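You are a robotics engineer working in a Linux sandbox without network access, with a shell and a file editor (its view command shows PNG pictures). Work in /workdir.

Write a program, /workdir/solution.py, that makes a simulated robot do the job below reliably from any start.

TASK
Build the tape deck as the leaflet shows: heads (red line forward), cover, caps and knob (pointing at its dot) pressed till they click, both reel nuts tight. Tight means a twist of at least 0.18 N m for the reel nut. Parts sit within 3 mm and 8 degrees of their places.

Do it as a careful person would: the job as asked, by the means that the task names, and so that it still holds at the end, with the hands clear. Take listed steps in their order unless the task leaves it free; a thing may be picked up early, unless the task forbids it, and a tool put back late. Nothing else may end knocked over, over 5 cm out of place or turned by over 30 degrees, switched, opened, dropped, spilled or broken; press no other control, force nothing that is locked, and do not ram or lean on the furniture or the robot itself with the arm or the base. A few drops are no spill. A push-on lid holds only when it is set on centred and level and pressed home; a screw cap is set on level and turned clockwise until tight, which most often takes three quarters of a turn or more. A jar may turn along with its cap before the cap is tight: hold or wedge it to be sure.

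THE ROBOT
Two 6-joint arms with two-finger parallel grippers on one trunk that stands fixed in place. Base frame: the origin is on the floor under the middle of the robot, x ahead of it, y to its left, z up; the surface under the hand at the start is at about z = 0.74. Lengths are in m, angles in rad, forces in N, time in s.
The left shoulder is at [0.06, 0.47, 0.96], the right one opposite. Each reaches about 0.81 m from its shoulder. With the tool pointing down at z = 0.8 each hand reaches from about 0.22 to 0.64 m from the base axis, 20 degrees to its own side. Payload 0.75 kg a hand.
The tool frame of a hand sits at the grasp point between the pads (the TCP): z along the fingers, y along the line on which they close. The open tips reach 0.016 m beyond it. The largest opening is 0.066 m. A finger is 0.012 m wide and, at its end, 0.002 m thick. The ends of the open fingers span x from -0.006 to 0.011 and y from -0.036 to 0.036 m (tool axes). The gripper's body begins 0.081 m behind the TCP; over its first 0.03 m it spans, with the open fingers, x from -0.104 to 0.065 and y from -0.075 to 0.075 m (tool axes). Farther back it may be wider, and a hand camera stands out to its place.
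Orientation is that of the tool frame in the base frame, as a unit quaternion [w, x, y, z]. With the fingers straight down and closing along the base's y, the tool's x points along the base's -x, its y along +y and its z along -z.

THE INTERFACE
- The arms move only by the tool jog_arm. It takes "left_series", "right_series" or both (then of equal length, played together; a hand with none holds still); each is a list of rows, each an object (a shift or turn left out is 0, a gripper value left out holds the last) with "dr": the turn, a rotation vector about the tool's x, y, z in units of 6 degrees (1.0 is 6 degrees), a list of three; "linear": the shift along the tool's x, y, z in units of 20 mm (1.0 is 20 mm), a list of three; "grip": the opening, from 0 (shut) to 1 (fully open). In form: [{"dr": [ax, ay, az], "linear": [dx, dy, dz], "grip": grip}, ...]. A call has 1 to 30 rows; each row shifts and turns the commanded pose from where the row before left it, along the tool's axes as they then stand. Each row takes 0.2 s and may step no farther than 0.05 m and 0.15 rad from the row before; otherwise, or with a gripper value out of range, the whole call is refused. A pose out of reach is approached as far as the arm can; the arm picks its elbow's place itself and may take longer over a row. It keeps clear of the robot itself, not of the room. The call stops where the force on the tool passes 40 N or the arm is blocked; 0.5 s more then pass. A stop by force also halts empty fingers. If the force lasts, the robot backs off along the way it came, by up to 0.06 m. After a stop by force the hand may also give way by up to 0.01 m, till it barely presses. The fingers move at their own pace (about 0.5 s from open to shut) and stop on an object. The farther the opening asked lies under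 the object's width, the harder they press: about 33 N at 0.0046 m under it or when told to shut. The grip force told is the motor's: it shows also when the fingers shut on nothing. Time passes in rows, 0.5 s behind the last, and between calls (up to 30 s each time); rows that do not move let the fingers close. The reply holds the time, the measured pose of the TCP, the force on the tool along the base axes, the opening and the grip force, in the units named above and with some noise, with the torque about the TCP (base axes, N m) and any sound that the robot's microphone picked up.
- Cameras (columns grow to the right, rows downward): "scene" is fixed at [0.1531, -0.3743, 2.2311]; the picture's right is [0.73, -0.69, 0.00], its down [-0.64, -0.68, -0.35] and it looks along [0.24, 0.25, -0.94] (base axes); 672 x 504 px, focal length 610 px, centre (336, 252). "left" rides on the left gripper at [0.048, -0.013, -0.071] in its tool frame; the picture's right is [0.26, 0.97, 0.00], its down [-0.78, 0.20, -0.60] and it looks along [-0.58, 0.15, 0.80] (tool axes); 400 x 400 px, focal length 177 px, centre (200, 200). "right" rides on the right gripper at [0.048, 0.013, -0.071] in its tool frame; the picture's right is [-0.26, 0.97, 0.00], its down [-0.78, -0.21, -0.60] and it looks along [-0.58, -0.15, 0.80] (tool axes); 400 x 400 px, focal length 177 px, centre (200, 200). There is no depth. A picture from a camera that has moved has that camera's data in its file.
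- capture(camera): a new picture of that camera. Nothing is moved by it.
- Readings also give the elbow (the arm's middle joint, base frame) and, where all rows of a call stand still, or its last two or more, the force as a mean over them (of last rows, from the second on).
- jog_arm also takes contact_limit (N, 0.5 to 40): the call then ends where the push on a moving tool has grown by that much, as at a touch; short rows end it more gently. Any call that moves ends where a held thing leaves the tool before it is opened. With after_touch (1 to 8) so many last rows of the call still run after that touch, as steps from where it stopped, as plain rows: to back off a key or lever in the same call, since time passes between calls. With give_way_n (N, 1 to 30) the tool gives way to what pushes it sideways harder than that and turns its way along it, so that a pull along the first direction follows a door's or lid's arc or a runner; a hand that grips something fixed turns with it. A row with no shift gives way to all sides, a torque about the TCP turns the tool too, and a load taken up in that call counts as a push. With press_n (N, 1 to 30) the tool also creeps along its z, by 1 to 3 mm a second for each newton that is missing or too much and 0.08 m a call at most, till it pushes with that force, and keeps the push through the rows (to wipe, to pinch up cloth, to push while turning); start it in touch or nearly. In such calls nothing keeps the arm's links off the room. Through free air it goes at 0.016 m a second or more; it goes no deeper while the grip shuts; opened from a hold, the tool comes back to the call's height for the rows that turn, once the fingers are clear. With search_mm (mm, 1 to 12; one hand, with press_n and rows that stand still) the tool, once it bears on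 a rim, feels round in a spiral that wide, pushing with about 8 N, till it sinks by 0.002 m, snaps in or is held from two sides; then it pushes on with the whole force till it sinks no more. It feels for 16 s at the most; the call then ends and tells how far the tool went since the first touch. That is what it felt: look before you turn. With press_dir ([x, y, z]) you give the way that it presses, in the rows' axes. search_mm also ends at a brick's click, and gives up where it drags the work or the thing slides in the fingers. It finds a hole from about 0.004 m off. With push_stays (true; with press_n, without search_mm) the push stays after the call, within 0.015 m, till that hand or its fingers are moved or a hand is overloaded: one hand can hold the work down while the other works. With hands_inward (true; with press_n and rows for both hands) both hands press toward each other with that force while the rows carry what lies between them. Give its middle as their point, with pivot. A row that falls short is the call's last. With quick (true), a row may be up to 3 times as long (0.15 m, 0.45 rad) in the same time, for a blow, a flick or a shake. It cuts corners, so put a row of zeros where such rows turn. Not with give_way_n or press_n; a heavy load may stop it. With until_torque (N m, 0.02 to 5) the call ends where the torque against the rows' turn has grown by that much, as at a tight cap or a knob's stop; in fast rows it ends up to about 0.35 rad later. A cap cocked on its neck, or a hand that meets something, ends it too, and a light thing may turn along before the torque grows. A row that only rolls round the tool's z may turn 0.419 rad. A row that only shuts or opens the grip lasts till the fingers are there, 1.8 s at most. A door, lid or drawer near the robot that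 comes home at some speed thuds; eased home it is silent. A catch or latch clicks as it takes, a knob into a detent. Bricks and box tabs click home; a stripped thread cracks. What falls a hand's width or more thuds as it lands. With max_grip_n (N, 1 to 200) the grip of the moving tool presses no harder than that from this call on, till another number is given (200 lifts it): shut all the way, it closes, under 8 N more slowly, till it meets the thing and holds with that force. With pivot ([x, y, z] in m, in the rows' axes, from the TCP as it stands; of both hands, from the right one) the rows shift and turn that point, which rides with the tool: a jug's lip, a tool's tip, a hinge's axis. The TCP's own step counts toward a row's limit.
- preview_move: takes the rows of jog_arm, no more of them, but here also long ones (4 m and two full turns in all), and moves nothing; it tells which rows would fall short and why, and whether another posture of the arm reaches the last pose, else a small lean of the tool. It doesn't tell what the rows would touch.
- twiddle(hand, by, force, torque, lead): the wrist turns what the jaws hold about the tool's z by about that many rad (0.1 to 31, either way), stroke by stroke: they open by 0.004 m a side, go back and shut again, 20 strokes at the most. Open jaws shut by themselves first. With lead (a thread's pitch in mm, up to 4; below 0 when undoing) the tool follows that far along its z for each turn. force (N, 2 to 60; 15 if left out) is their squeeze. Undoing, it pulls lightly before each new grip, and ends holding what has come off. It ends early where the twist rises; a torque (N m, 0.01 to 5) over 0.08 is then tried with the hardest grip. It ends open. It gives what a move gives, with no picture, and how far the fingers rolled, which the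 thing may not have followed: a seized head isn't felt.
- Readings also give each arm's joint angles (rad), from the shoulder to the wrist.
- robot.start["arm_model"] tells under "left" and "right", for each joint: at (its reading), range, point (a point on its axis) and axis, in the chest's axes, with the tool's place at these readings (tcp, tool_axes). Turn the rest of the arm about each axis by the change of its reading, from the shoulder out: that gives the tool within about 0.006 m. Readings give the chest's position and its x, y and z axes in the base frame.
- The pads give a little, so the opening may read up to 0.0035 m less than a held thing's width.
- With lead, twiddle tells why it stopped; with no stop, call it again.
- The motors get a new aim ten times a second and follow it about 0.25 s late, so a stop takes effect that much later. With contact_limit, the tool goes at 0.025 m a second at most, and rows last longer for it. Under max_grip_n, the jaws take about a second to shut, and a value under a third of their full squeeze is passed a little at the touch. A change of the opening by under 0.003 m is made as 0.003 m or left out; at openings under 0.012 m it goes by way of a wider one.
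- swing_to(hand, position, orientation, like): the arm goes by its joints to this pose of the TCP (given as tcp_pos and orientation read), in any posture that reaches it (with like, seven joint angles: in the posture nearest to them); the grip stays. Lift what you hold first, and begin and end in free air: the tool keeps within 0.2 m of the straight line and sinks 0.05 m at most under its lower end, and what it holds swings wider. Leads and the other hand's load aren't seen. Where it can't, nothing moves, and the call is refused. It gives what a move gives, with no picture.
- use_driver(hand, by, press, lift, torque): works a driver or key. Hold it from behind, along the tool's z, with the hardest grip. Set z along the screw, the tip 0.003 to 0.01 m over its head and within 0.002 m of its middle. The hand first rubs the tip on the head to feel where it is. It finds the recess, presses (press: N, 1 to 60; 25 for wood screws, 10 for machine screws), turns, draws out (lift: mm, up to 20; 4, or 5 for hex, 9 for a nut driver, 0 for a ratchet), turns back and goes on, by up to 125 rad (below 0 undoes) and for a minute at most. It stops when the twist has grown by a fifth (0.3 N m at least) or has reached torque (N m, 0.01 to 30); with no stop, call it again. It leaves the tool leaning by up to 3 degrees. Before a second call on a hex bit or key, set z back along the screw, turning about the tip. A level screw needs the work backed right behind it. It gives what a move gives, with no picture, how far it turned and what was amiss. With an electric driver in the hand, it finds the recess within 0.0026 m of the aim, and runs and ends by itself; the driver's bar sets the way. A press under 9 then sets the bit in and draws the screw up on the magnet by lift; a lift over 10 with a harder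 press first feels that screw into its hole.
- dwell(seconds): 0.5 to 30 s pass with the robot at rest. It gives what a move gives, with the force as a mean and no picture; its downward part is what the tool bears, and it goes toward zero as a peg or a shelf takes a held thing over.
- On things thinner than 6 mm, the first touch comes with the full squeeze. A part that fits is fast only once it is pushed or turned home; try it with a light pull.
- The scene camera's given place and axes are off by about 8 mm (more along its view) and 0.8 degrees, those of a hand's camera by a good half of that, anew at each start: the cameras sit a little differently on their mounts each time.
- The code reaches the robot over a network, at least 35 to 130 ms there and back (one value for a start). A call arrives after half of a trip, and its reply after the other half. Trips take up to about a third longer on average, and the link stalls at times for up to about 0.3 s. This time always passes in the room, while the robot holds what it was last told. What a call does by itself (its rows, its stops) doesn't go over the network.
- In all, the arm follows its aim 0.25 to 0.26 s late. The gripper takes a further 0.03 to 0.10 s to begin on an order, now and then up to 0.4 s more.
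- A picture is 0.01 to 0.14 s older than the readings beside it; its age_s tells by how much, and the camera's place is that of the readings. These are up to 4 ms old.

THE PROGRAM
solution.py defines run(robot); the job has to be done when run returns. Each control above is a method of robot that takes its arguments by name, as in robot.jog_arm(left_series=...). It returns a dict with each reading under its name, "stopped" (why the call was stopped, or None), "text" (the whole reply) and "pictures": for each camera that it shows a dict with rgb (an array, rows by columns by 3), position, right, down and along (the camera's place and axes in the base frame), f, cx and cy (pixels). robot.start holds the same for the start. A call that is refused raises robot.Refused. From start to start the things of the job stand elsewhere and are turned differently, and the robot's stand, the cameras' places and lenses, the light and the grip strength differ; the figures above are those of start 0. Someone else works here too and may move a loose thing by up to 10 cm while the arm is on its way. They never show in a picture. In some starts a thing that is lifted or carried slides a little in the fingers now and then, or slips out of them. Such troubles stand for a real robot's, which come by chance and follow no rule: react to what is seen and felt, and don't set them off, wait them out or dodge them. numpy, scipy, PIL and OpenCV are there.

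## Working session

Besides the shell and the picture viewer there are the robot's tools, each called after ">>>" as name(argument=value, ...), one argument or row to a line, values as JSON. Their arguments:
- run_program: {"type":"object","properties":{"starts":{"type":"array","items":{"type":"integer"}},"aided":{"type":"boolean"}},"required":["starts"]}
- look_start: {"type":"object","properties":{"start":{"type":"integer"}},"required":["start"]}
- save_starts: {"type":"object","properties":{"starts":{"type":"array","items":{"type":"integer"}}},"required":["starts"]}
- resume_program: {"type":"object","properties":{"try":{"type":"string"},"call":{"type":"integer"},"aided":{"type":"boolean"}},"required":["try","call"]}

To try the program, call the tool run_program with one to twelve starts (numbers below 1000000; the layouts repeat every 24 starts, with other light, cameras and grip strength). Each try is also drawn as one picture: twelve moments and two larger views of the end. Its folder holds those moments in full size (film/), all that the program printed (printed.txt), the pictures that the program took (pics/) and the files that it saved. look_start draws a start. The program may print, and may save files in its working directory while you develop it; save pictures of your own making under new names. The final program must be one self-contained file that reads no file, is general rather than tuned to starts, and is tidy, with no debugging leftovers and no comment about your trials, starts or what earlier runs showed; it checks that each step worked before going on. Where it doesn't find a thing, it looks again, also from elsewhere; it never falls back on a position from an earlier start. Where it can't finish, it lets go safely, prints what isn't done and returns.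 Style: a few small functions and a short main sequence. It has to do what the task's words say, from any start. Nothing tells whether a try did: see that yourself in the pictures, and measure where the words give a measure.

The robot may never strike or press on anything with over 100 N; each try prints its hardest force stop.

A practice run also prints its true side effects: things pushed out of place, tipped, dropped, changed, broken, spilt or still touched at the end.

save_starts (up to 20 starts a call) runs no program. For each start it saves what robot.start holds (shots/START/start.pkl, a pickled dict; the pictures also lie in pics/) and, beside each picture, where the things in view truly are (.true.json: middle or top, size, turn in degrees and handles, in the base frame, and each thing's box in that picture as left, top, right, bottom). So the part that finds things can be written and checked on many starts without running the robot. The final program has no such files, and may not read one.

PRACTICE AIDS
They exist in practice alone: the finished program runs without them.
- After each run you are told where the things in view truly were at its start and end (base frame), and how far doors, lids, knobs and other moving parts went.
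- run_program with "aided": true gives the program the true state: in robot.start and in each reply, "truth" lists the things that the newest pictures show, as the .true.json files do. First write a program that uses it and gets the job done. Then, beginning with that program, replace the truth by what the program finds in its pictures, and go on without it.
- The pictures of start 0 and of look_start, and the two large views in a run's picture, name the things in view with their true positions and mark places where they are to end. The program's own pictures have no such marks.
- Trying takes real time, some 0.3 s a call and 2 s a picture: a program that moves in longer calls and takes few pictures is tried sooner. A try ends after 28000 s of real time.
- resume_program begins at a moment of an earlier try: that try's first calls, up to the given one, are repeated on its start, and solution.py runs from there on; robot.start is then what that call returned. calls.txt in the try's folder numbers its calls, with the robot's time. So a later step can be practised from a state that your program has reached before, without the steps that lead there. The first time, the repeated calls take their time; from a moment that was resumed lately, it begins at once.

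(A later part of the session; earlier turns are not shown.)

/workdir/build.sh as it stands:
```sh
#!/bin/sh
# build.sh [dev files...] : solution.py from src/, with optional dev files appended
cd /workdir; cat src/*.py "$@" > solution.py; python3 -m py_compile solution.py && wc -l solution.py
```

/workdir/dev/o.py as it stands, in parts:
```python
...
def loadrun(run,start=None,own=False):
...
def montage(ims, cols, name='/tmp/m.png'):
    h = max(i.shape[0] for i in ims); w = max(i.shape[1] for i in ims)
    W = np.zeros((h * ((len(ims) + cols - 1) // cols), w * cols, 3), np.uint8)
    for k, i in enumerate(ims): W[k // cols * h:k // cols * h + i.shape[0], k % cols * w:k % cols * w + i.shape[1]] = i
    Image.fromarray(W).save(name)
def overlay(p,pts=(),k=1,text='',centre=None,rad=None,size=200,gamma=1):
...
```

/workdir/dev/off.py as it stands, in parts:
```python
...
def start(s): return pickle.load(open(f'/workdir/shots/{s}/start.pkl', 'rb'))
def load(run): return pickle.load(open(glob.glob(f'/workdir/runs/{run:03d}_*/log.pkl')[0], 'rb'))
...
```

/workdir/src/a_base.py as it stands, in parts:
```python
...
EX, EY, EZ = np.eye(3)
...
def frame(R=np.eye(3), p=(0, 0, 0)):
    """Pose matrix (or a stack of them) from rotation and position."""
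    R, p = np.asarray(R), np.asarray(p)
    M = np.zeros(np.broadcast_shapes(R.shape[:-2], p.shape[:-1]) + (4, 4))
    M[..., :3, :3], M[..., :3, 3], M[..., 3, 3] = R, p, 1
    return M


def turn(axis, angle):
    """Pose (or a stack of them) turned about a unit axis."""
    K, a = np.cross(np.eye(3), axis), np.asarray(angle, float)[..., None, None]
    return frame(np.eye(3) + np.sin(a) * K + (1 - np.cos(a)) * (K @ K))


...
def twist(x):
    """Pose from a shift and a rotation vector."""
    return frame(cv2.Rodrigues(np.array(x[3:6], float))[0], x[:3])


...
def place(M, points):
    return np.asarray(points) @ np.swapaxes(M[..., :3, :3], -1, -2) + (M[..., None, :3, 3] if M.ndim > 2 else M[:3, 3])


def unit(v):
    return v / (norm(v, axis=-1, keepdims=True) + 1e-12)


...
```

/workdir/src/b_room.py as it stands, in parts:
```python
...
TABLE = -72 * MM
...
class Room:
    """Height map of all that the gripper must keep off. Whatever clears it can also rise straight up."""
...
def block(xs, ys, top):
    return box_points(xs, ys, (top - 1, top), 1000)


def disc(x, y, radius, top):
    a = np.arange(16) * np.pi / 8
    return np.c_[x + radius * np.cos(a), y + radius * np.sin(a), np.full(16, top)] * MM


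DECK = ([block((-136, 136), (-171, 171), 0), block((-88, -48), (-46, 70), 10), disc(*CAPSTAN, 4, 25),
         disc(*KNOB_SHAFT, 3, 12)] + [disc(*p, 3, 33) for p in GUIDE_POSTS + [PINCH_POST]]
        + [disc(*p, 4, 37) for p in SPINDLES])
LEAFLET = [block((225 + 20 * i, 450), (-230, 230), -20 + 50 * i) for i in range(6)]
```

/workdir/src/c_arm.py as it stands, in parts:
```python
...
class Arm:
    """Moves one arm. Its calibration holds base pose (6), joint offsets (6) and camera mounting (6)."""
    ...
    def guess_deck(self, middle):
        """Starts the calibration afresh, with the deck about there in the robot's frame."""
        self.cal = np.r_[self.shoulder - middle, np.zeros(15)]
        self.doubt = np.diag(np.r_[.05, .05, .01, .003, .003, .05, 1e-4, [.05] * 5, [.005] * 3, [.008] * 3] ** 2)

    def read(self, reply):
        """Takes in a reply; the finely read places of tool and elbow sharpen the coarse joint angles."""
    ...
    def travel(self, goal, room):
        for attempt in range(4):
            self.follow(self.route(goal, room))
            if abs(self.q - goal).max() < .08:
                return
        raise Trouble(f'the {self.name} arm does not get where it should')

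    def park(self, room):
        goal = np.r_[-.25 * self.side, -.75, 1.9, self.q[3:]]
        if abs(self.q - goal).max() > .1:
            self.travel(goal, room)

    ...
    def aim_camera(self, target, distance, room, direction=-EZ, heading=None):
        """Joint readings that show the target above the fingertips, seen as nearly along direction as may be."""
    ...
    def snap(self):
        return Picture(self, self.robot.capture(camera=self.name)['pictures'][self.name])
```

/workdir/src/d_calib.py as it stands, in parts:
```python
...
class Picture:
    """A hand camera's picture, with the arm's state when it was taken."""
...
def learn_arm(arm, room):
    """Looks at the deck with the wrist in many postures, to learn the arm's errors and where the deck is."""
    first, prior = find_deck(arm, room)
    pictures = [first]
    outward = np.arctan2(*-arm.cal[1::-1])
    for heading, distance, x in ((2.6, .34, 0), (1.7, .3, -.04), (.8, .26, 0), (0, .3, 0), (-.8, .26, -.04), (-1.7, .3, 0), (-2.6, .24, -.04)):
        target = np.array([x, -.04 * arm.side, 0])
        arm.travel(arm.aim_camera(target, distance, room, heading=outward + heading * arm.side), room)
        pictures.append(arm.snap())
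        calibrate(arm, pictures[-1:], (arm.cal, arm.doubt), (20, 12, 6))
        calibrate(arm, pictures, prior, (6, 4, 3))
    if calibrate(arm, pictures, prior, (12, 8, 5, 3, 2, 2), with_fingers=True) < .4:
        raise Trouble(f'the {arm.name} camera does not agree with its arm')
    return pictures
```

```bash
cd /workdir && cat dev/hooks.py dev/exp1.py dev/o.py
```

```text
# ==== development hooks
import pickle, time, sys
np.set_printoptions(precision=3, suppress=True, linewidth=220)
_log = open('dev.txt', 'w'); _t0 = time.time(); _pics = []
def say(*a): print('%5.0f' % (time.time() - _t0), *a, file=_log, flush=True)
_snap = Arm.snap
def _snap2(self):
    p = _snap(self); p.index = len(_pics); _pics.append(p); p.cal0 = self.cal.copy(); return p
Arm.snap = _snap2
def dump(arms, **extra):
    pickle.dump(dict(pics=[dict(arm=p.arm.name, q=p.q, width=p.width, rgb=np.uint8(p.rgb), f=p.focal, cal=p.cal0, tag=getattr(p, 'tag', '')) for p in _pics],
                     arms={a.name: dict(cal=a.cal, doubt=a.doubt, nominal_mount=a.nominal_mount) for a in arms}, **extra), open('dump.pkl', 'wb'))
def run(robot):
    left, right = arms = Arm(robot, 'left'), Arm(robot, 'right')
    room = Room(DECK + LEAFLET + [block((-300, 300), (-700, 700), 0)])
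    try:
        left.park(room)
        for arm, other in ((right, left), (left, right)):
            pics = learn_arm(arm, room)
            say(arm.name, arm.reply['clock'], arm.cal * 1e3, '\n', np.sqrt(np.diag(arm.doubt)) * 1e3, '\ndeck', place(inv(twist(arm.cal[:6])), np.zeros(3)) + arm.shoulder)
            if arm is right: left.guess_deck(right.shoulder - right.cal[:3])
            s = -arm.side
            for x, y, d in [(.15, .1, .33), (-.19, .06, .28), (-.14, .28, .27), (-.12, .48, .27), (.02, .38, .27), (.16, .46, .27), (.14, .26, .27)]:
                arm.travel(arm.aim_camera(np.array([x, y * s, TABLE]), d, room), room)
                p = arm.snap(); p.tag = 'survey'
            errs = []
            for k in range(3):
                P = np.array([(-.04, .138 * s, .06), (-.09, .09 * s, .06), (-.12, .3 * s, .03)][k])
                az = np.arctan2(*(P - arm.cal[:3])[1::-1])
                M = frame(p=P) @ turn(EZ, az + .4) @ turn(EY, np.pi - .55) @ turn(EZ, np.pi)
                q = arm.solve(shift(z=.04) @ M); q = q[~np.isnan(q[:, 0])]
                if not len(q): continue
                arm.travel(q[np.argmin(abs(q - arm.q).sum(1))], room)
                e = [(arm.tool() - shift(z=.04) @ M)[:3, 3] * 1e3]
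                arm.line(shift(z=.015) @ M); e.append((arm.tool() - shift(z=.015) @ M)[:3, 3] * 1e3)
                for i in range(6):
                    pass
                j0 = arm.jog; Q = []
                def jj(*a, **k):
                    r = j0(*a, **k); e.append((arm.tool() - shift(z=.015) @ M)[:3, 3] * 1e3); Q.append((arm.q - arm.nearest(shift(z=.015) @ M)) * 1e3); return r
                arm.jog = jj; arm.settle(shift(z=.015) @ M, 1e-5, 6); del arm.jog; say('   sd', np.std(Q[1:], 0))
                arm.line(M); e.append((arm.tool() - M)[:3, 3] * 1e3)
                say('settle', *np.round(e, 1)); arm.rise(.04)
            arm.park(room)
    finally:
        say('clock', right.reply['clock']); dump(arms)
import os,glob,json,pickle,time,sys,copy
from PIL import Image
for _f in sorted(glob.glob('/workdir/src/*.py')): exec(compile(open(_f).read(),_f,'exec'))
np.set_printoptions(precision=3, suppress=True, linewidth=220)
def say(*a): print(*a)
class FakeRobot:
    def __init__(s,n): s.start=pickle.load(open(f'/workdir/shots/{n%24}/start.pkl','rb'))
def loadrun(run,start=None,own=False):
    d=glob.glob(f'/workdir/runs/{run:03d}_start{"*" if start is None else start}')[0] if isinstance(run,int) else run
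    D=pickle.load(open(d+'/dump.pkl','rb')); n=int(d.split('start')[-1].split('_')[0]); arms={}
    for k,v in D['arms'].items():
        a=arms[k]=Arm(FakeRobot(n),k); a.cal,a.doubt,a.nominal_mount=v['cal'],v['doubt'],v['nominal_mount']
    pics=[]
    for i,p in enumerate(D['pics']):
        a=arms[p['arm']]; a.q,a.width=p['q'],p['width']; c=a.cal
        if own: a.cal=p['cal']
        P=Picture(a,dict(rgb=p['rgb'],f=p['f'],cx=200,cy=200)); P.tag=p['tag']; P.index=i; P.cal0=p['cal']; pics.append(P); a.cal=c
    return arms,pics,D
def truth(n): return json.load(open(glob.glob(f'/workdir/shots/{n%24}/pics/*scene*.true.json')[0]))['things']
def montage(ims, cols, name='/tmp/m.png'):
    h = max(i.shape[0] for i in ims); w = max(i.shape[1] for i in ims)
    W = np.zeros((h * ((len(ims) + cols - 1) // cols), w * cols, 3), np.uint8)
    for k, i in enumerate(ims): W[k // cols * h:k // cols * h + i.shape[0], k % cols * w:k % cols * w + i.shape[1]] = i
    Image.fromarray(W).save(name)
def overlay(p,pts=(),k=1,text='',centre=None,rad=None,size=200,gamma=1):
    if centre is None: A=np.array([[k,0,(k-1)/2],[0,k,(k-1)/2.]]); n=int(400*k)
    else:
        Y=place(p.view,np.array(centre)); u=p.pixels(Y); k=size/2/(rad/norm(Y)*p.focal*(norm(Y)/Y[2])**1.5); n=size; A=np.array([[k,0,n/2-k*u[0]],[0,k,n/2-k*u[1]]])
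    im=cv2.warpAffine(255*(p.rgb/255)**gamma,A,(n,n),flags=cv2.INTER_CUBIC).clip(0,255).astype(np.uint8)
    for X,c in zip(pts,[(255,0,255),(0,255,255),(0,255,0),(255,255,0)]*20):
        X=np.asarray(X)
        if not len(X): continue
        uv=X if X.shape[-1]==2 else p.project(X)
        for u in np.clip(uv@A[:,:2].T+A[:,2],-99,3000): cv2.circle(im,np.int32(u*16),11,c,-1,cv2.LINE_AA,4)
    cv2.putText(im,str(text),(3,13),0,.45,(255,255,0),1); return im
```

```bash
cd /workdir && ls runs runs/013_start2 runs/013_start2/* | head -80; python3 - <<'E'
import json,glob
t=json.load(open(glob.glob('/workdir/shots/2/pics/*scene*.true.json')[0]))
print(t.keys())
for x in t['things']: print(x)
E
```

```text
runs/013_start2/calls.txt
runs/013_start2/dev.txt
runs/013_start2/dump.pkl
runs/013_start2/film.png
runs/013_start2/printed.txt
runs/013_start2/solution.py

runs:
003_start1
004_start0
005_start3
006_start3
007_start3
008_start3
009_start3
010_start3
011_start3
011_start4
012_start19
013_start0
013_start1
013_start11
013_start14
013_start16
013_start17
013_start18
013_start2
013_start20
013_start23
013_start5
013_start9

runs/013_start2:
calls.txt
dev.txt
dump.pkl
film
film.png
pics
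printed.txt
solution.py

runs/013_start2/film:
00_0s.png
01_22s.png
02_35s.png
03_56s.png
04_69s.png
05_86s.png
06_98s.png
07_121s.png
08_137s.png
09_162s.png
10_181s.png
11_204s.png

runs/013_start2/pics:
000_left.json
000_left.png
000_right.json
000_right.png
000_scene.json
000_scene.png
004_right.json
004_right.png
006_right.json
006_right.png
009_right.json
009_right.png
011_right.json
011_right.png
013_right.json
013_right.png
017_right.json
017_right.png
020_right.json
020_right.png
022_right.json
022_right.png
025_right.json
dict_keys(['time_s', 'things'])
{'name': 'reel table', 'centre': [0.745, 0.431, 0.748], 'size': [0.05, 0.05, 0.016], 'yaw': -26.0, 'tilt': 0, 'foot_top_z': [0.74, 0.756], 'box': [164, 155, 189, 179]}
{'name': 'full reel', 'centre': [0.753, 0.284, 0.782], 'size': [0.127, 0.127, 0.012], 'yaw': -99.0, 'tilt': 0, 'foot_top_z': [0.776, 0.788], 'box': [209, 144, 268, 201]}
{'name': 'reel table', 'centre': [0.689, -0.449, 0.748], 'size': [0.05, 0.05, 0.016], 'yaw': -106.0, 'tilt': 0, 'foot_top_z': [0.74, 0.756], 'box': [553, 269, 580, 293]}
{'name': 'empty reel', 'centre': [0.716, -0.311, 0.782], 'size': [0.127, 0.127, 0.012], 'yaw': -60.0, 'tilt': 0, 'foot_top_z': [0.776, 0.788], 'box': [477, 221, 540, 281]}
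{'name': 'roller spacer', 'centre': [0.5, 0.305, 0.757], 'size': [0.016, 0.016, 0.01], 'yaw': 159.0, 'tilt': 0, 'foot_top_z': [0.752, 0.762], 'box': [194, 280, 203, 289]}
{'name': 'guide roller', 'centre': [0.377, -0.03, 0.747], 'size': [0.026, 0.026, 0.014], 'yaw': 54.0, 'tilt': 0, 'foot_top_z': [0.74, 0.754], 'box': [333, 374, 346, 387]}
{'name': 'roller spacer', 'centre': [0.381, 0.196, 0.747], 'size': [0.016, 0.016, 0.01], 'yaw': 173.0, 'tilt': 90, 'foot_top_z': [0.737, 0.758], 'box': [230, 348, 237, 357]}
{'name': 'guide roller', 'centre': [0.701, -0.208, 0.747], 'size': [0.026, 0.026, 0.014], 'yaw': -115.0, 'tilt': 0, 'foot_top_z': [0.74, 0.754], 'box': [449, 244, 462, 257]}
{'name': 'roller spacer', 'centre': [0.601, 0.458, 0.745], 'size': [0.016, 0.016, 0.01], 'yaw': -34.0, 'tilt': 0, 'foot_top_z': [0.74, 0.75], 'box': [141, 221, 150, 229]}
{'name': 'pinch roller', 'centre': [0.645, -0.516, 0.747], 'size': [0.032, 0.032, 0.014], 'yaw': 138.0, 'tilt': 0, 'foot_top_z': [0.74, 0.754], 'box': [586, 301, 604, 317]}
{'name': 'reel nut', 'centre': [0.472, -0.455, 0.749], 'size': [0.028, 0.028, 0.018], 'yaw': -113.0, 'tilt': 0, 'foot_top_z': [0.74, 0.758], 'box': [546, 377, 563, 391]}
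{'name': 'reel nut', 'centre': [0.532, -0.504, 0.749], 'size': [0.028, 0.028, 0.018], 'yaw': -162.0, 'tilt': 0, 'foot_top_z': [0.74, 0.758], 'box': [574, 353, 591, 368]}
{'name': 'roller cap', 'centre': [0.387, -0.289, 0.746], 'size': [0.016, 0.016, 0.013], 'yaw': 178.0, 'tilt': 0, 'foot_top_z': [0.74, 0.753], 'box': [461, 402, 470, 410]}
{'name': 'roller cap', 'centre': [0.488, -0.285, 0.758], 'size': [0.016, 0.016, 0.013], 'yaw': -171.0, 'tilt': 0, 'foot_top_z': [0.752, 0.765], 'box': [470, 352, 479, 360]}
{'name': 'roller cap', 'centre': [0.481, -0.319, 0.758], 'size': [0.016, 0.016, 0.013], 'yaw': -165.0, 'tilt': 0, 'foot_top_z': [0.752, 0.765], 'box': [485, 359, 495, 368]}
{'name': 'erase head', 'centre': [0.465, 0.23, 0.758], 'size': [0.02, 0.022, 0.028], 'yaw': -96.0, 'tilt': 0, 'foot_top_z': [0.744, 0.772], 'box': [221, 302, 234, 315]}
```

View /workdir/start0/pics/000_scene.png

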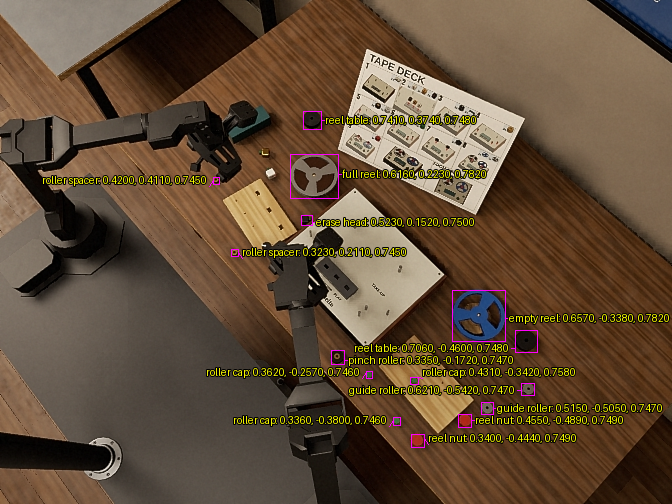

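```bash
cd /workdir && cat > /tmp/a.py <<'E'
exec(open('/workdir/dev/o.py').read())
arms,pics,D=loadrun(13,2)
S=[p for p in pics if p.tag=='survey']
montage([overlay(p,text=f'{p.index} {p.arm.name}') for p in S[:7]+S[7:]],5)
E
python3 /tmp/a.py
```

```text
(no output)
```

View /tmp/m.png

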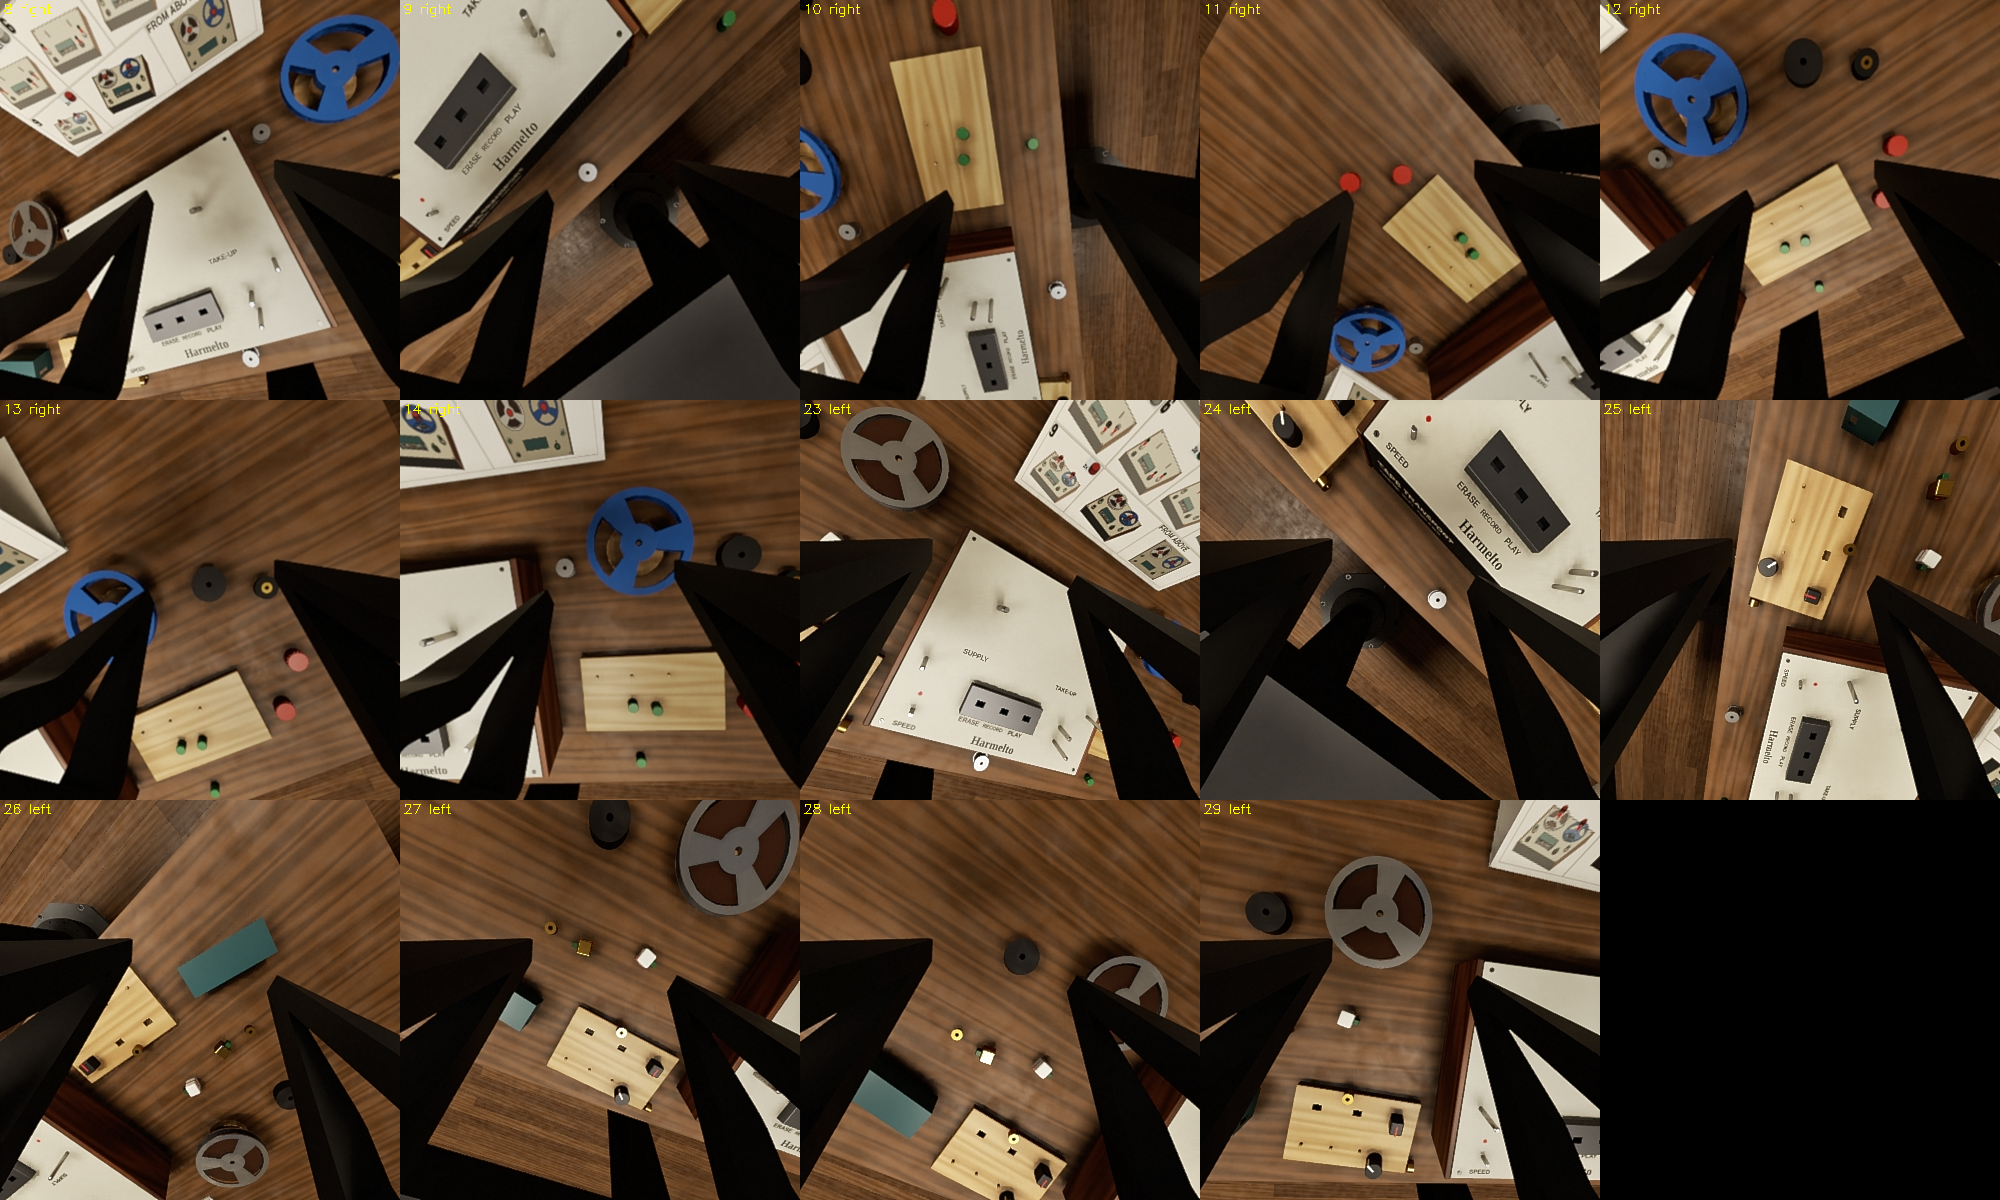

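```bash
cd /workdir && python3 - <<'E'
import json,glob,collections
seen={}
for n in range(24):
    for f in glob.glob(f'/workdir/shots/{n}/pics/*.true.json'):
        for x in json.load(open(f))['things']:
            seen.setdefault(x['name'],[]).append((n,x))
for k,v in seen.items():
    print(k,len(v)); 
    if k not in ('reel table','full reel','empty reel','roller spacer','guide roller','pinch roller','reel nut','roller cap'):
        for n,x in v[:3]: print('   ',n,{a:b for a,b in x.items() if a not in('name','box')})
E
cat runs/013_start2/printed.txt | head -30
```

```text
reel table 144
full reel 72
empty reel 72
roller spacer 213
guide roller 144
pinch roller 72
reel nut 138
roller cap 216
erase head 72
    0 {'centre': [0.523, 0.152, 0.75], 'size': [0.02, 0.022, 0.028], 'yaw': -35.0, 'tilt': 90, 'foot_top_z': [0.74, 0.76]}
    0 {'centre': [0.523, 0.152, 0.75], 'size': [0.02, 0.022, 0.028], 'yaw': -35.0, 'tilt': 90, 'foot_top_z': [0.74, 0.76]}
    0 {'centre': [0.523, 0.152, 0.75], 'size': [0.02, 0.022, 0.028], 'yaw': -35.0, 'tilt': 90, 'foot_top_z': [0.74, 0.76]}
record head 9
    3 {'centre': [0.378, 0.266, 0.758], 'size': [0.02, 0.022, 0.028], 'yaw': -88.0, 'tilt': 0, 'foot_top_z': [0.744, 0.772]}
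    3 {'centre': [0.378, 0.266, 0.758], 'size': [0.02, 0.022, 0.028], 'yaw': -88.0, 'tilt': 0, 'foot_top_z': [0.744, 0.772]}
    3 {'centre': [0.378, 0.266, 0.758], 'size': [0.02, 0.022, 0.028], 'yaw': -88.0, 'tilt': 0, 'foot_top_z': [0.744, 0.772]}
```

```bash
cd /workdir && sed -i 's/with_fingers=True) < .4/with_fingers=True) < .7/' src/d_calib.py && cat > dev/hooks.py <<'E'
# ==== development hooks
import pickle, time, sys
np.set_printoptions(precision=3, suppress=True, linewidth=220)
_log = open('dev.txt', 'w'); _t0 = time.time(); _pics = []
def say(*a): print('%5.0f' % (time.time() - _t0), *a, file=_log, flush=True)
def _snap2(self):
    r = self.robot.capture(camera=self.name)
    p = Picture(self, r['pictures'][self.name]); p.truth = r.get('truth'); p.index = len(_pics); _pics.append(p); p.cal0 = self.cal.copy(); return p
Arm.snap = _snap2
def dump(arms, **extra):
    pickle.dump(dict(pics=[dict(arm=p.arm.name, q=p.q, width=p.width, rgb=np.uint8(p.rgb), f=p.focal, cal=p.cal0, tag=getattr(p, 'tag', ''), truth=p.truth) for p in _pics],
                     arms={a.name: dict(cal=a.cal, doubt=a.doubt, nominal_mount=a.nominal_mount) for a in arms}, **extra), open('dump.pkl', 'wb'))
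E
cat > dev/exp2.py <<'E'
def things_of(t):
    return [] if not t else t['things'] if isinstance(t, dict) else t
def run(robot):
    left, right = arms = Arm(robot, 'left'), Arm(robot, 'right')
    room = Room(DECK + LEAFLET + [block((-300, 300), (-700, 700), 0)])
    known = []
    def note(t):
        for x in things_of(t):
            if 'centre' in x and not any(x['name'] == y['name'] and norm(np.subtract(x['centre'], y['centre'])) < .004 for y in known): known.append(x)
    note(robot.start.get('truth'))
    try:
        left.park(room)
        for arm, other in ((right, left), (left, right)):
            pics = learn_arm(arm, room)
            for p in pics: note(p.truth)
            if arm is right: left.guess_deck(right.shoulder - right.cal[:3])
            s = -arm.side
            for x, y, d in [(.15, .1, .33), (-.19, .06, .28), (-.14, .28, .27), (-.12, .48, .27), (.02, .38, .27), (.16, .46, .27), (.14, .26, .27)]:
                arm.travel(arm.aim_camera(np.array([x, y * s, TABLE]), d, room), room)
                p = arm.snap(); p.tag = 'survey'; note(p.truth)
            arm.park(room)
        say([x['name'] for x in known])
        for arm in (left, right):
            T = twist(arm.cal[:6]) @ frame(p=-arm.shoulder)
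            P = [(x, place(T, np.array(x['centre']))) for x in known if max(x['size']) < .14]
            room = Room(DECK + LEAFLET + [block((-300, 300), (-700, 700), -45)] + [disc(*(p[:2] * 1e3), 10 + 500 * max(x['size']), (p[2] + .02) * 1e3) for x, p in P])
            mine = sorted([(x, p) for x, p in P if (p[1] > 0) == (arm is left)], key=lambda a: np.arctan2(a[1][0], abs(a[1][1])))
            for i, (x, p) in enumerate(mine):
                out = unit((p - arm.cal[:3]) * [1, 1, 0]); big = max(x['size']) > .1
                for direction, d in ((-EZ, .16), (-EZ + .8 * place(turn(EZ, (.9, -.9, 0)[i % 3]), out), .15)):
                    for extra in (0, .03, .06, .1):
                        try:
                            arm.travel(arm.aim_camera(p, d + extra + .03 * big, room, direction), room)
                            pic = arm.snap(); pic.tag = ('close', x['name'], x['centre'])
                            break
                        except Trouble as e: say(x['name'], extra, e)
            arm.park(room)
    finally:
        say('clock', right.reply['clock']); dump(arms, known=known)
E
./build.sh dev/hooks.py dev/exp2.py
```

```text
542 solution.py
```

>>> run_program(
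  starts=[24,25,27,28,29,30,31,32],
  aided=true,
)

```text
start 24: the program ran to its end; ended at 280 s after 143 calls; force stops 0; side effects: none; picture: runs/014_start24/film.png
truly, at the start (base frame, m): reel table middle [0.741, 0.374, 0.748], turned -113.0 degrees; full reel middle [0.616, 0.223, 0.782], turned -111.0 degrees; reel table middle [0.706, -0.46, 0.748], turned 24.0 degrees; empty reel middle [0.657, -0.338, 0.782], turned -74.0 degrees; roller spacer middle [0.42, 0.411, 0.745], turned 127.0 degrees; guide roller middle [0.515, -0.505, 0.747], turned 16.0 degrees; roller spacer middle [0.323, 0.211, 0.745], turned 29.0 degrees; guide roller middle [0.621, -0.542, 0.747], turned 34.0 degrees; roller spacer middle [0.354, -0.005, 0.745], turned -122.0 degrees; pinch roller middle [0.335, -0.172, 0.747], turned 154.0 degrees; reel nut middle [0.34, -0.444, 0.749], turned 143.0 degrees; reel nut middle [0.455, -0.489, 0.749], turned -178.0 degrees; roller cap middle [0.362, -0.257, 0.746], turned -94.0 degrees; roller cap middle [0.431, -0.342, 0.758], turned 74.0 degrees; roller cap middle [0.336, -0.38, 0.746], turned -114.0 degrees; erase head middle [0.523, 0.152, 0.75], turned -35.0 degrees
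truly, at the end (base frame, m): reel table middle [0.741, 0.374, 0.748], turned -113.0 degrees; full reel middle [0.616, 0.223, 0.782], turned -111.0 degrees; reel table middle [0.706, -0.46, 0.748], turned 24.0 degrees; empty reel middle [0.657, -0.338, 0.782], turned -74.0 degrees; roller spacer middle [0.42, 0.411, 0.745], turned 127.0 degrees; guide roller middle [0.515, -0.505, 0.747], turned 16.0 degrees; roller spacer middle [0.323, 0.211, 0.745], turned 29.0 degrees; guide roller middle [0.621, -0.542, 0.747], turned 34.0 degrees; roller spacer middle [0.354, -0.005, 0.745], turned -122.0 degrees; pinch roller middle [0.335, -0.172, 0.747], turned 154.0 degrees; reel nut middle [0.34, -0.444, 0.749], turned 143.0 degrees; reel nut middle [0.455, -0.489, 0.749], turned -178.0 degrees; roller cap middle [0.362, -0.257, 0.746], turned -94.0 degrees; roller cap middle [0.431, -0.342, 0.758], turned 74.0 degrees; roller cap middle [0.336, -0.38, 0.746], turned -114.0 degrees; erase head middle [0.523, 0.152, 0.75], turned -35.0 degrees

start 25: the program ran to its end; ended at 272 s after 134 calls; force stops 0; side effects: none; picture: runs/014_start25/film.png
truly, at the start (base frame, m): reel table middle [0.514, 0.316, 0.748], turned 149.0 degrees; full reel middle [0.651, 0.084, 0.782], turned -100.0 degrees; reel table middle [0.63, -0.673, 0.748], turned 99.0 degrees; empty reel middle [0.633, -0.529, 0.782], turned -44.0 degrees; roller spacer middle [0.548, 0.148, 0.745], turned 111.0 degrees; guide roller middle [0.322, -0.56, 0.747], turned -18.0 degrees; roller spacer middle [0.326, 0.082, 0.745], turned -132.0 degrees; guide roller middle [0.32, -0.363, 0.747], turned -38.0 degrees; roller spacer middle [0.505, -0.008, 0.745], turned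 -149.0 degrees; pinch roller middle [0.566, -0.414, 0.747], turned -79.0 degrees; reel nut middle [0.395, -0.633, 0.755], turned -119.0 degrees; reel nut middle [0.501, -0.657, 0.754], turned 176.0 degrees; roller cap middle [0.413, -0.432, 0.758], turned 32.0 degrees; roller cap middle [0.348, -0.43, 0.746], turned -135.0 degrees; roller cap middle [0.369, -0.511, 0.746], turned 91.0 degrees; erase head middle [0.495, 0.052, 0.758], turned -90.0 degrees
truly, at the end (base frame, m): reel table middle [0.514, 0.316, 0.748], turned 149.0 degrees; full reel middle [0.651, 0.084, 0.782], turned -100.0 degrees; reel table middle [0.63, -0.673, 0.748], turned 99.0 degrees; empty reel middle [0.633, -0.529, 0.782], turned -44.0 degrees; roller spacer middle [0.548, 0.148, 0.745], turned 111.0 degrees; roller spacer middle [0.326, 0.082, 0.745], turned -132.0 degrees; guide roller middle [0.32, -0.363, 0.747], turned -38.0 degrees; roller spacer middle [0.505, -0.008, 0.745], turned -149.0 degrees; pinch roller middle [0.566, -0.414, 0.747], turned -79.0 degrees; reel nut middle [0.501, -0.657, 0.754], turned 176.0 degrees; roller cap middle [0.413, -0.432, 0.758], turned 32.0 degrees; roller cap middle [0.348, -0.43, 0.746], turned -135.0 degrees; roller cap middle [0.369, -0.511, 0.746], turned 91.0 degrees; erase head middle [0.495, 0.052, 0.758], turned -90.0 degrees; record head middle [0.644, 0.196, 0.75], turned 37.0 degrees; play head middle [0.495, 0.112, 0.758], turned -90.0 degrees

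start 27: the program ran to its end; ended at 322 s after 184 calls; force stops 0; side effects: none; picture: runs/014_start27/film.png
truly, at the start (base frame, m): reel table middle [0.673, 0.21, 0.748], turned 75.0 degrees; full reel middle [0.515, 0.185, 0.782], turned -115.0 degrees; reel table middle [0.617, -0.497, 0.748], turned 166.0 degrees; empty reel middle [0.501, -0.393, 0.782], turned -50.0 degrees; roller spacer middle [0.249, -0.044, 0.745], turned 59.0 degrees; guide roller middle [0.598, -0.195, 0.747], turned -178.0 degrees; roller spacer middle [0.577, 0.33, 0.745], turned 148.0 degrees; guide roller middle [0.265, -0.489, 0.747], turned -5.0 degrees; roller spacer middle [0.267, 0.21, 0.745], turned -16.0 degrees; pinch roller middle [0.411, -0.324, 0.759], turned -116.0 degrees; reel nut middle [0.345, -0.559, 0.749], turned -151.0 degrees; roller cap middle [0.246, -0.295, 0.746], turned 178.0 degrees; roller cap middle [0.306, -0.368, 0.758], turned -115.0 degrees; roller cap middle [0.234, -0.373, 0.746], turned 1.0 degrees; erase head middle [0.439, 0.191, 0.75], turned 33.0 degrees; record head middle [0.378, 0.266, 0.758], turned -88.0 degrees
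truly, at the end (base frame, m): reel table middle [0.673, 0.21, 0.748], turned 75.0 degrees; full reel middle [0.515, 0.185, 0.782], turned -115.0 degrees; reel table middle [0.617, -0.497, 0.748], turned 166.0 degrees; empty reel middle [0.501, -0.393, 0.782], turned -50.0 degrees; roller spacer middle [0.249, -0.044, 0.745], turned 59.0 degrees; guide roller middle [0.61, -0.278, 0.747], turned -176.0 degrees; roller spacer middle [0.577, 0.33, 0.745], turned 148.0 degrees; guide roller middle [0.265, -0.489, 0.747], turned -5.0 degrees; roller spacer middle [0.267, 0.21, 0.745], turned -16.0 degrees; pinch roller middle [0.411, -0.324, 0.759], turned -116.0 degrees; reel nut middle [0.233, -0.438, 0.749], turned -175.0 degrees; reel nut middle [0.345, -0.559, 0.749], turned -151.0 degrees; roller cap middle [0.246, -0.295, 0.746], turned 178.0 degrees; roller cap middle [0.306, -0.368, 0.758], turned -115.0 degrees; roller cap middle [0.234, -0.373, 0.746], turned 1.0 degrees; erase head middle [0.439, 0.191, 0.75], turned 33.0 degrees

start 28: the program ran to its end; ended at 326 s after 179 calls; force stops 0; side effects: none; picture: runs/014_start28/film.png
truly, at the start (base frame, m): reel table middle [0.622, 0.184, 0.748], turned -143.0 degrees; full reel middle [0.53, 0.129, 0.782], turned -113.0 degrees; reel table middle [0.615, -0.349, 0.748], turned 82.0 degrees; empty reel middle [0.476, -0.465, 0.782], turned -97.0 degrees; roller spacer middle [0.539, 0.284, 0.745], turned -37.0 degrees; guide roller middle [0.224, -0.55, 0.747], turned 122.0 degrees; roller spacer middle [0.248, -0.138, 0.745], turned 33.0 degrees; guide roller middle [0.598, -0.205, 0.747], turned 92.0 degrees; roller spacer middle [0.26, 0.049, 0.745], turned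 -66.0 degrees; pinch roller middle [0.611, -0.426, 0.747], turned -22.0 degrees; reel nut middle [0.303, -0.616, 0.749], turned 105.0 degrees; reel nut middle [0.476, -0.607, 0.749], turned -31.0 degrees; roller cap middle [0.276, -0.389, 0.758], turned -42.0 degrees; roller cap middle [0.282, -0.438, 0.758], turned -134.0 degrees; roller cap middle [0.319, -0.477, 0.758], turned -14.0 degrees; erase head middle [0.419, 0.045, 0.75], turned -98.0 degrees
truly, at the end (base frame, m): reel table middle [0.622, 0.184, 0.748], turned -143.0 degrees; full reel middle [0.53, 0.129, 0.782], turned -113.0 degrees; reel table middle [0.615, -0.349, 0.748], turned 82.0 degrees; empty reel middle [0.476, -0.465, 0.782], turned -97.0 degrees; roller spacer middle [0.539, 0.284, 0.745], turned -37.0 degrees; roller spacer middle [0.248, -0.138, 0.745], turned 33.0 degrees; guide roller middle [0.598, -0.205, 0.747], turned 92.0 degrees; roller spacer middle [0.26, 0.049, 0.745], turned -66.0 degrees; pinch roller middle [0.611, -0.426, 0.747], turned -22.0 degrees; reel nut middle [0.303, -0.616, 0.749], turned 105.0 degrees; reel nut middle [0.476, -0.607, 0.749], turned -31.0 degrees; roller cap middle [0.276, -0.389, 0.758], turned -42.0 degrees; roller cap middle [0.282, -0.438, 0.758], turned -134.0 degrees; roller cap middle [0.319, -0.477, 0.758], turned -14.0 degrees; erase head middle [0.419, 0.045, 0.75], turned -98.0 degrees; record head middle [0.445, 0.283, 0.75], turned 55.0 degrees

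start 29: the program ran to its end; ended at 316 s after 195 calls; force stops 0; side effects: none; picture: runs/014_start29/film.png
truly, at the start (base frame, m): reel table middle [0.638, 0.33, 0.748], turned -172.0 degrees; full reel middle [0.554, 0.141, 0.782], turned -95.0 degrees; reel table middle [0.252, -0.605, 0.748], turned -113.0 degrees; empty reel middle [0.521, -0.441, 0.782], turned -83.0 degrees; roller spacer middle [0.512, 0.317, 0.745], turned 93.0 degrees; guide roller middle [0.446, -0.449, 0.753], turned 98.0 degrees; roller spacer middle [0.237, -0.171, 0.745], turned -53.0 degrees; guide roller middle [0.237, -0.42, 0.747], turned 5.0 degrees; roller spacer middle [0.502, 0.246, 0.745], turned -72.0 degrees; pinch roller middle [0.346, -0.408, 0.759], turned 82.0 degrees; reel nut middle [0.395, -0.53, 0.761], turned 81.0 degrees; reel nut middle [0.471, -0.545, 0.749], turned -60.0 degrees; roller cap middle [0.272, -0.355, 0.746], turned 50.0 degrees; roller cap middle [0.344, -0.455, 0.758], turned -83.0 degrees; roller cap middle [0.24, -0.524, 0.746], turned -177.0 degrees; erase head middle [0.441, 0.073, 0.75], turned 171.0 degrees
truly, at the end (base frame, m): reel table middle [0.626, 0.239, 0.748], turned -171.0 degrees; full reel middle [0.554, 0.141, 0.782], turned -95.0 degrees; reel table middle [0.252, -0.605, 0.748], turned -113.0 degrees; empty reel middle [0.521, -0.441, 0.782], turned -83.0 degrees; roller spacer middle [0.512, 0.317, 0.745], turned 93.0 degrees; guide roller middle [0.446, -0.449, 0.753], turned 98.0 degrees; roller spacer middle [0.237, -0.171, 0.745], turned -53.0 degrees; guide roller middle [0.237, -0.42, 0.747], turned 5.0 degrees; roller spacer middle [0.502, 0.246, 0.745], turned -72.0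 degrees; pinch roller middle [0.346, -0.408, 0.759], turned 82.0 degrees; reel nut middle [0.395, -0.53, 0.761], turned 81.0 degrees; reel nut middle [0.471, -0.545, 0.749], turned -60.0 degrees; roller cap middle [0.272, -0.355, 0.746], turned 50.0 degrees; roller cap middle [0.344, -0.455, 0.758], turned -83.0 degrees; roller cap middle [0.24, -0.524, 0.746], turned -177.0 degrees; erase head middle [0.441, 0.073, 0.75], turned 171.0 degrees

start 30: the program ran to its end; ended at 285 s after 160 calls; force stops 0; side effects: none; picture: runs/014_start30/film.png
truly, at the start (base frame, m): reel table middle [0.586, 0.264, 0.748], turned -108.0 degrees; full reel middle [0.525, 0.122, 0.782], turned -98.0 degrees; reel table middle [0.61, -0.538, 0.748], turned 72.0 degrees; empty reel middle [0.601, -0.42, 0.782], turned -91.0 degrees; roller spacer middle [0.612, 0.155, 0.745], turned -79.0 degrees; guide roller middle [0.291, -0.633, 0.747], turned -21.0 degrees; roller spacer middle [0.239, -0.011, 0.745], turned -28.0 degrees; guide roller middle [0.436, -0.648, 0.747], turned 40.0 degrees; roller spacer middle [0.251, 0.128, 0.745], turned 159.0 degrees; pinch roller middle [0.493, -0.521, 0.747], turned -166.0 degrees; reel nut middle [0.366, -0.527, 0.761], turned -9.0 degrees; reel nut middle [0.432, -0.569, 0.749], turned 49.0 degrees; roller cap middle [0.349, -0.372, 0.758], turned 173.0 degrees; roller cap middle [0.257, -0.43, 0.746], turned -161.0 degrees; roller cap middle [0.253, -0.37, 0.746], turned -6.0 degrees; erase head middle [0.446, 0.075, 0.75], turned 180.0 degrees
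truly, at the end (base frame, m): reel table middle [0.586, 0.264, 0.748], turned -108.0 degrees; full reel middle [0.525, 0.122, 0.782], turned -98.0 degrees; reel table middle [0.61, -0.538, 0.748], turned 72.0 degrees; empty reel middle [0.601, -0.42, 0.782], turned -91.0 degrees; roller spacer middle [0.612, 0.155, 0.745], turned -79.0 degrees; guide roller middle [0.291, -0.633, 0.747], turned -21.0 degrees; roller spacer middle [0.239, -0.011, 0.745], turned -28.0 degrees; guide roller middle [0.436, -0.648, 0.747], turned 40.0 degrees; roller spacer middle [0.251, 0.128, 0.745], turned 159.0 degrees; pinch roller middle [0.493, -0.521, 0.747], turned -166.0 degrees; reel nut middle [0.366, -0.527, 0.761], turned -9.0 degrees; reel nut middle [0.432, -0.569, 0.749], turned 49.0 degrees; roller cap middle [0.257, -0.43, 0.746], turned -161.0 degrees; roller cap middle [0.253, -0.37, 0.746], turned -6.0 degrees; erase head middle [0.446, 0.075, 0.75], turned 180.0 degrees; record head middle [0.511, 0.264, 0.75], turned -4.0 degrees

start 31: the program ran to its end; ended at 276 s after 137 calls; force stops 0; side effects: none; picture: runs/014_start31/film.png
truly, at the start (base frame, m): reel table middle [0.521, 0.375, 0.748], turned 163.0 degrees; full reel middle [0.551, 0.236, 0.782], turned -112.0 degrees; reel table middle [0.657, -0.482, 0.748], turned -163.0 degrees; empty reel middle [0.559, -0.35, 0.782], turned -92.0 degrees; roller spacer middle [0.278, -0.028, 0.745], turned 59.0 degrees; guide roller middle [0.311, -0.407, 0.747], turned -58.0 degrees; roller spacer middle [0.304, 0.313, 0.745], turned 141.0 degrees; guide roller middle [0.306, -0.24, 0.747], turned 63.0 degrees; roller spacer middle [0.643, 0.187, 0.745], turned -86.0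 degrees; pinch roller middle [0.507, -0.46, 0.747], turned -141.0 degrees; reel nut middle [0.386, -0.497, 0.749], turned -55.0 degrees; reel nut middle [0.428, -0.442, 0.761], turned -93.0 degrees; roller cap middle [0.35, -0.265, 0.758], turned 168.0 degrees; roller cap middle [0.266, -0.301, 0.746], turned -1.0 degrees; roller cap middle [0.401, -0.381, 0.758], turned 149.0 degrees; erase head middle [0.483, 0.236, 0.75], turned -99.0 degrees
truly, at the end (base frame, m): reel table middle [0.521, 0.375, 0.748], turned 163.0 degrees; full reel middle [0.551, 0.236, 0.782], turned -112.0 degrees; reel table middle [0.657, -0.482, 0.748], turned -163.0 degrees; empty reel middle [0.559, -0.35, 0.782], turned -92.0 degrees; roller spacer middle [0.278, -0.028, 0.745], turned 59.0 degrees; guide roller middle [0.311, -0.407, 0.747], turned -58.0 degrees; roller spacer middle [0.304, 0.313, 0.745], turned 141.0 degrees; guide roller middle [0.306, -0.24, 0.747], turned 63.0 degrees; roller spacer middle [0.643, 0.187, 0.745], turned -86.0 degrees; pinch roller middle [0.507, -0.46, 0.747], turned -141.0 degrees; reel nut middle [0.386, -0.497, 0.749], turned -55.0 degrees; reel nut middle [0.428, -0.442, 0.761], turned -93.0 degrees; roller cap middle [0.35, -0.265, 0.758], turned 168.0 degrees; roller cap middle [0.266, -0.301, 0.746], turned -1.0 degrees; roller cap middle [0.401, -0.381, 0.758], turned 149.0 degrees; erase head middle [0.483, 0.236, 0.75], turned -99.0 degrees

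start 32: the program crashed; ended at 90 s after 50 calls; force stops 0; side effects: none; picture: runs/014_start32/film.png
truly, at the start (base frame, m): reel table middle [0.488, 0.407, 0.748], turned -163.0 degrees; full reel middle [0.525, 0.158, 0.782], turned -146.0 degrees; reel table middle [0.532, -0.592, 0.748], turned -121.0 degrees; empty reel middle [0.565, -0.421, 0.782], turned -64.0 degrees; roller spacer middle [0.3, -0.007, 0.745], turned -30.0 degrees; guide roller middle [0.301, -0.18, 0.747], turned -79.0 degrees; roller spacer middle [0.516, 0.321, 0.745], turned -78.0 degrees; guide roller middle [0.662, -0.245, 0.747], turned -173.0 degrees; roller spacer middle [0.321, 0.407, 0.745], turned 2.0 degrees; pinch roller middle [0.42, -0.62, 0.747], turned 132.0 degrees; reel nut middle [0.295, -0.537, 0.749], turned 108.0 degrees; reel nut middle [0.421, -0.552, 0.761], turned -65.0 degrees; roller cap middle [0.291, -0.346, 0.746], turned 150.0 degrees; roller cap middle [0.293, -0.447, 0.746], turned -23.0 degrees; roller cap middle [0.386, -0.498, 0.758], turned -81.0 degrees; erase head middle [0.378, 0.085, 0.758], turned -94.0 degrees
truly, at the end (base frame, m): reel table middle [0.488, 0.407, 0.748], turned -163.0 degrees; full reel middle [0.525, 0.158, 0.782], turned -146.0 degrees; reel table middle [0.532, -0.592, 0.748], turned -121.0 degrees; empty reel middle [0.565, -0.421, 0.782], turned -64.0 degrees; roller spacer middle [0.3, -0.007, 0.745], turned -30.0 degrees; guide roller middle [0.301, -0.18, 0.747], turned -79.0 degrees; roller spacer middle [0.516, 0.321, 0.745], turned -78.0 degrees; guide roller middle [0.662, -0.245, 0.747], turned -173.0 degrees; roller spacer middle [0.321, 0.407, 0.745], turned 2.0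 degrees; pinch roller middle [0.42, -0.62, 0.747], turned 132.0 degrees; reel nut middle [0.295, -0.537, 0.749], turned 108.0 degrees; reel nut middle [0.421, -0.552, 0.761], turned -65.0 degrees; roller cap middle [0.291, -0.346, 0.746], turned 150.0 degrees; roller cap middle [0.293, -0.447, 0.746], turned -23.0 degrees; roller cap middle [0.386, -0.498, 0.758], turned -81.0 degrees; erase head middle [0.378, 0.085, 0.758], turned -94.0 degrees
Traceback (most recent call last):
  File "solution.py", line 517, in run
    pics = learn_arm(arm, room)
  File "solution.py", line 489, in learn_arm
    raise Trouble(f'the {arm.name} camera does not agree with its arm')
<run_path>.Trouble: the left camera does not agree with its arm
```

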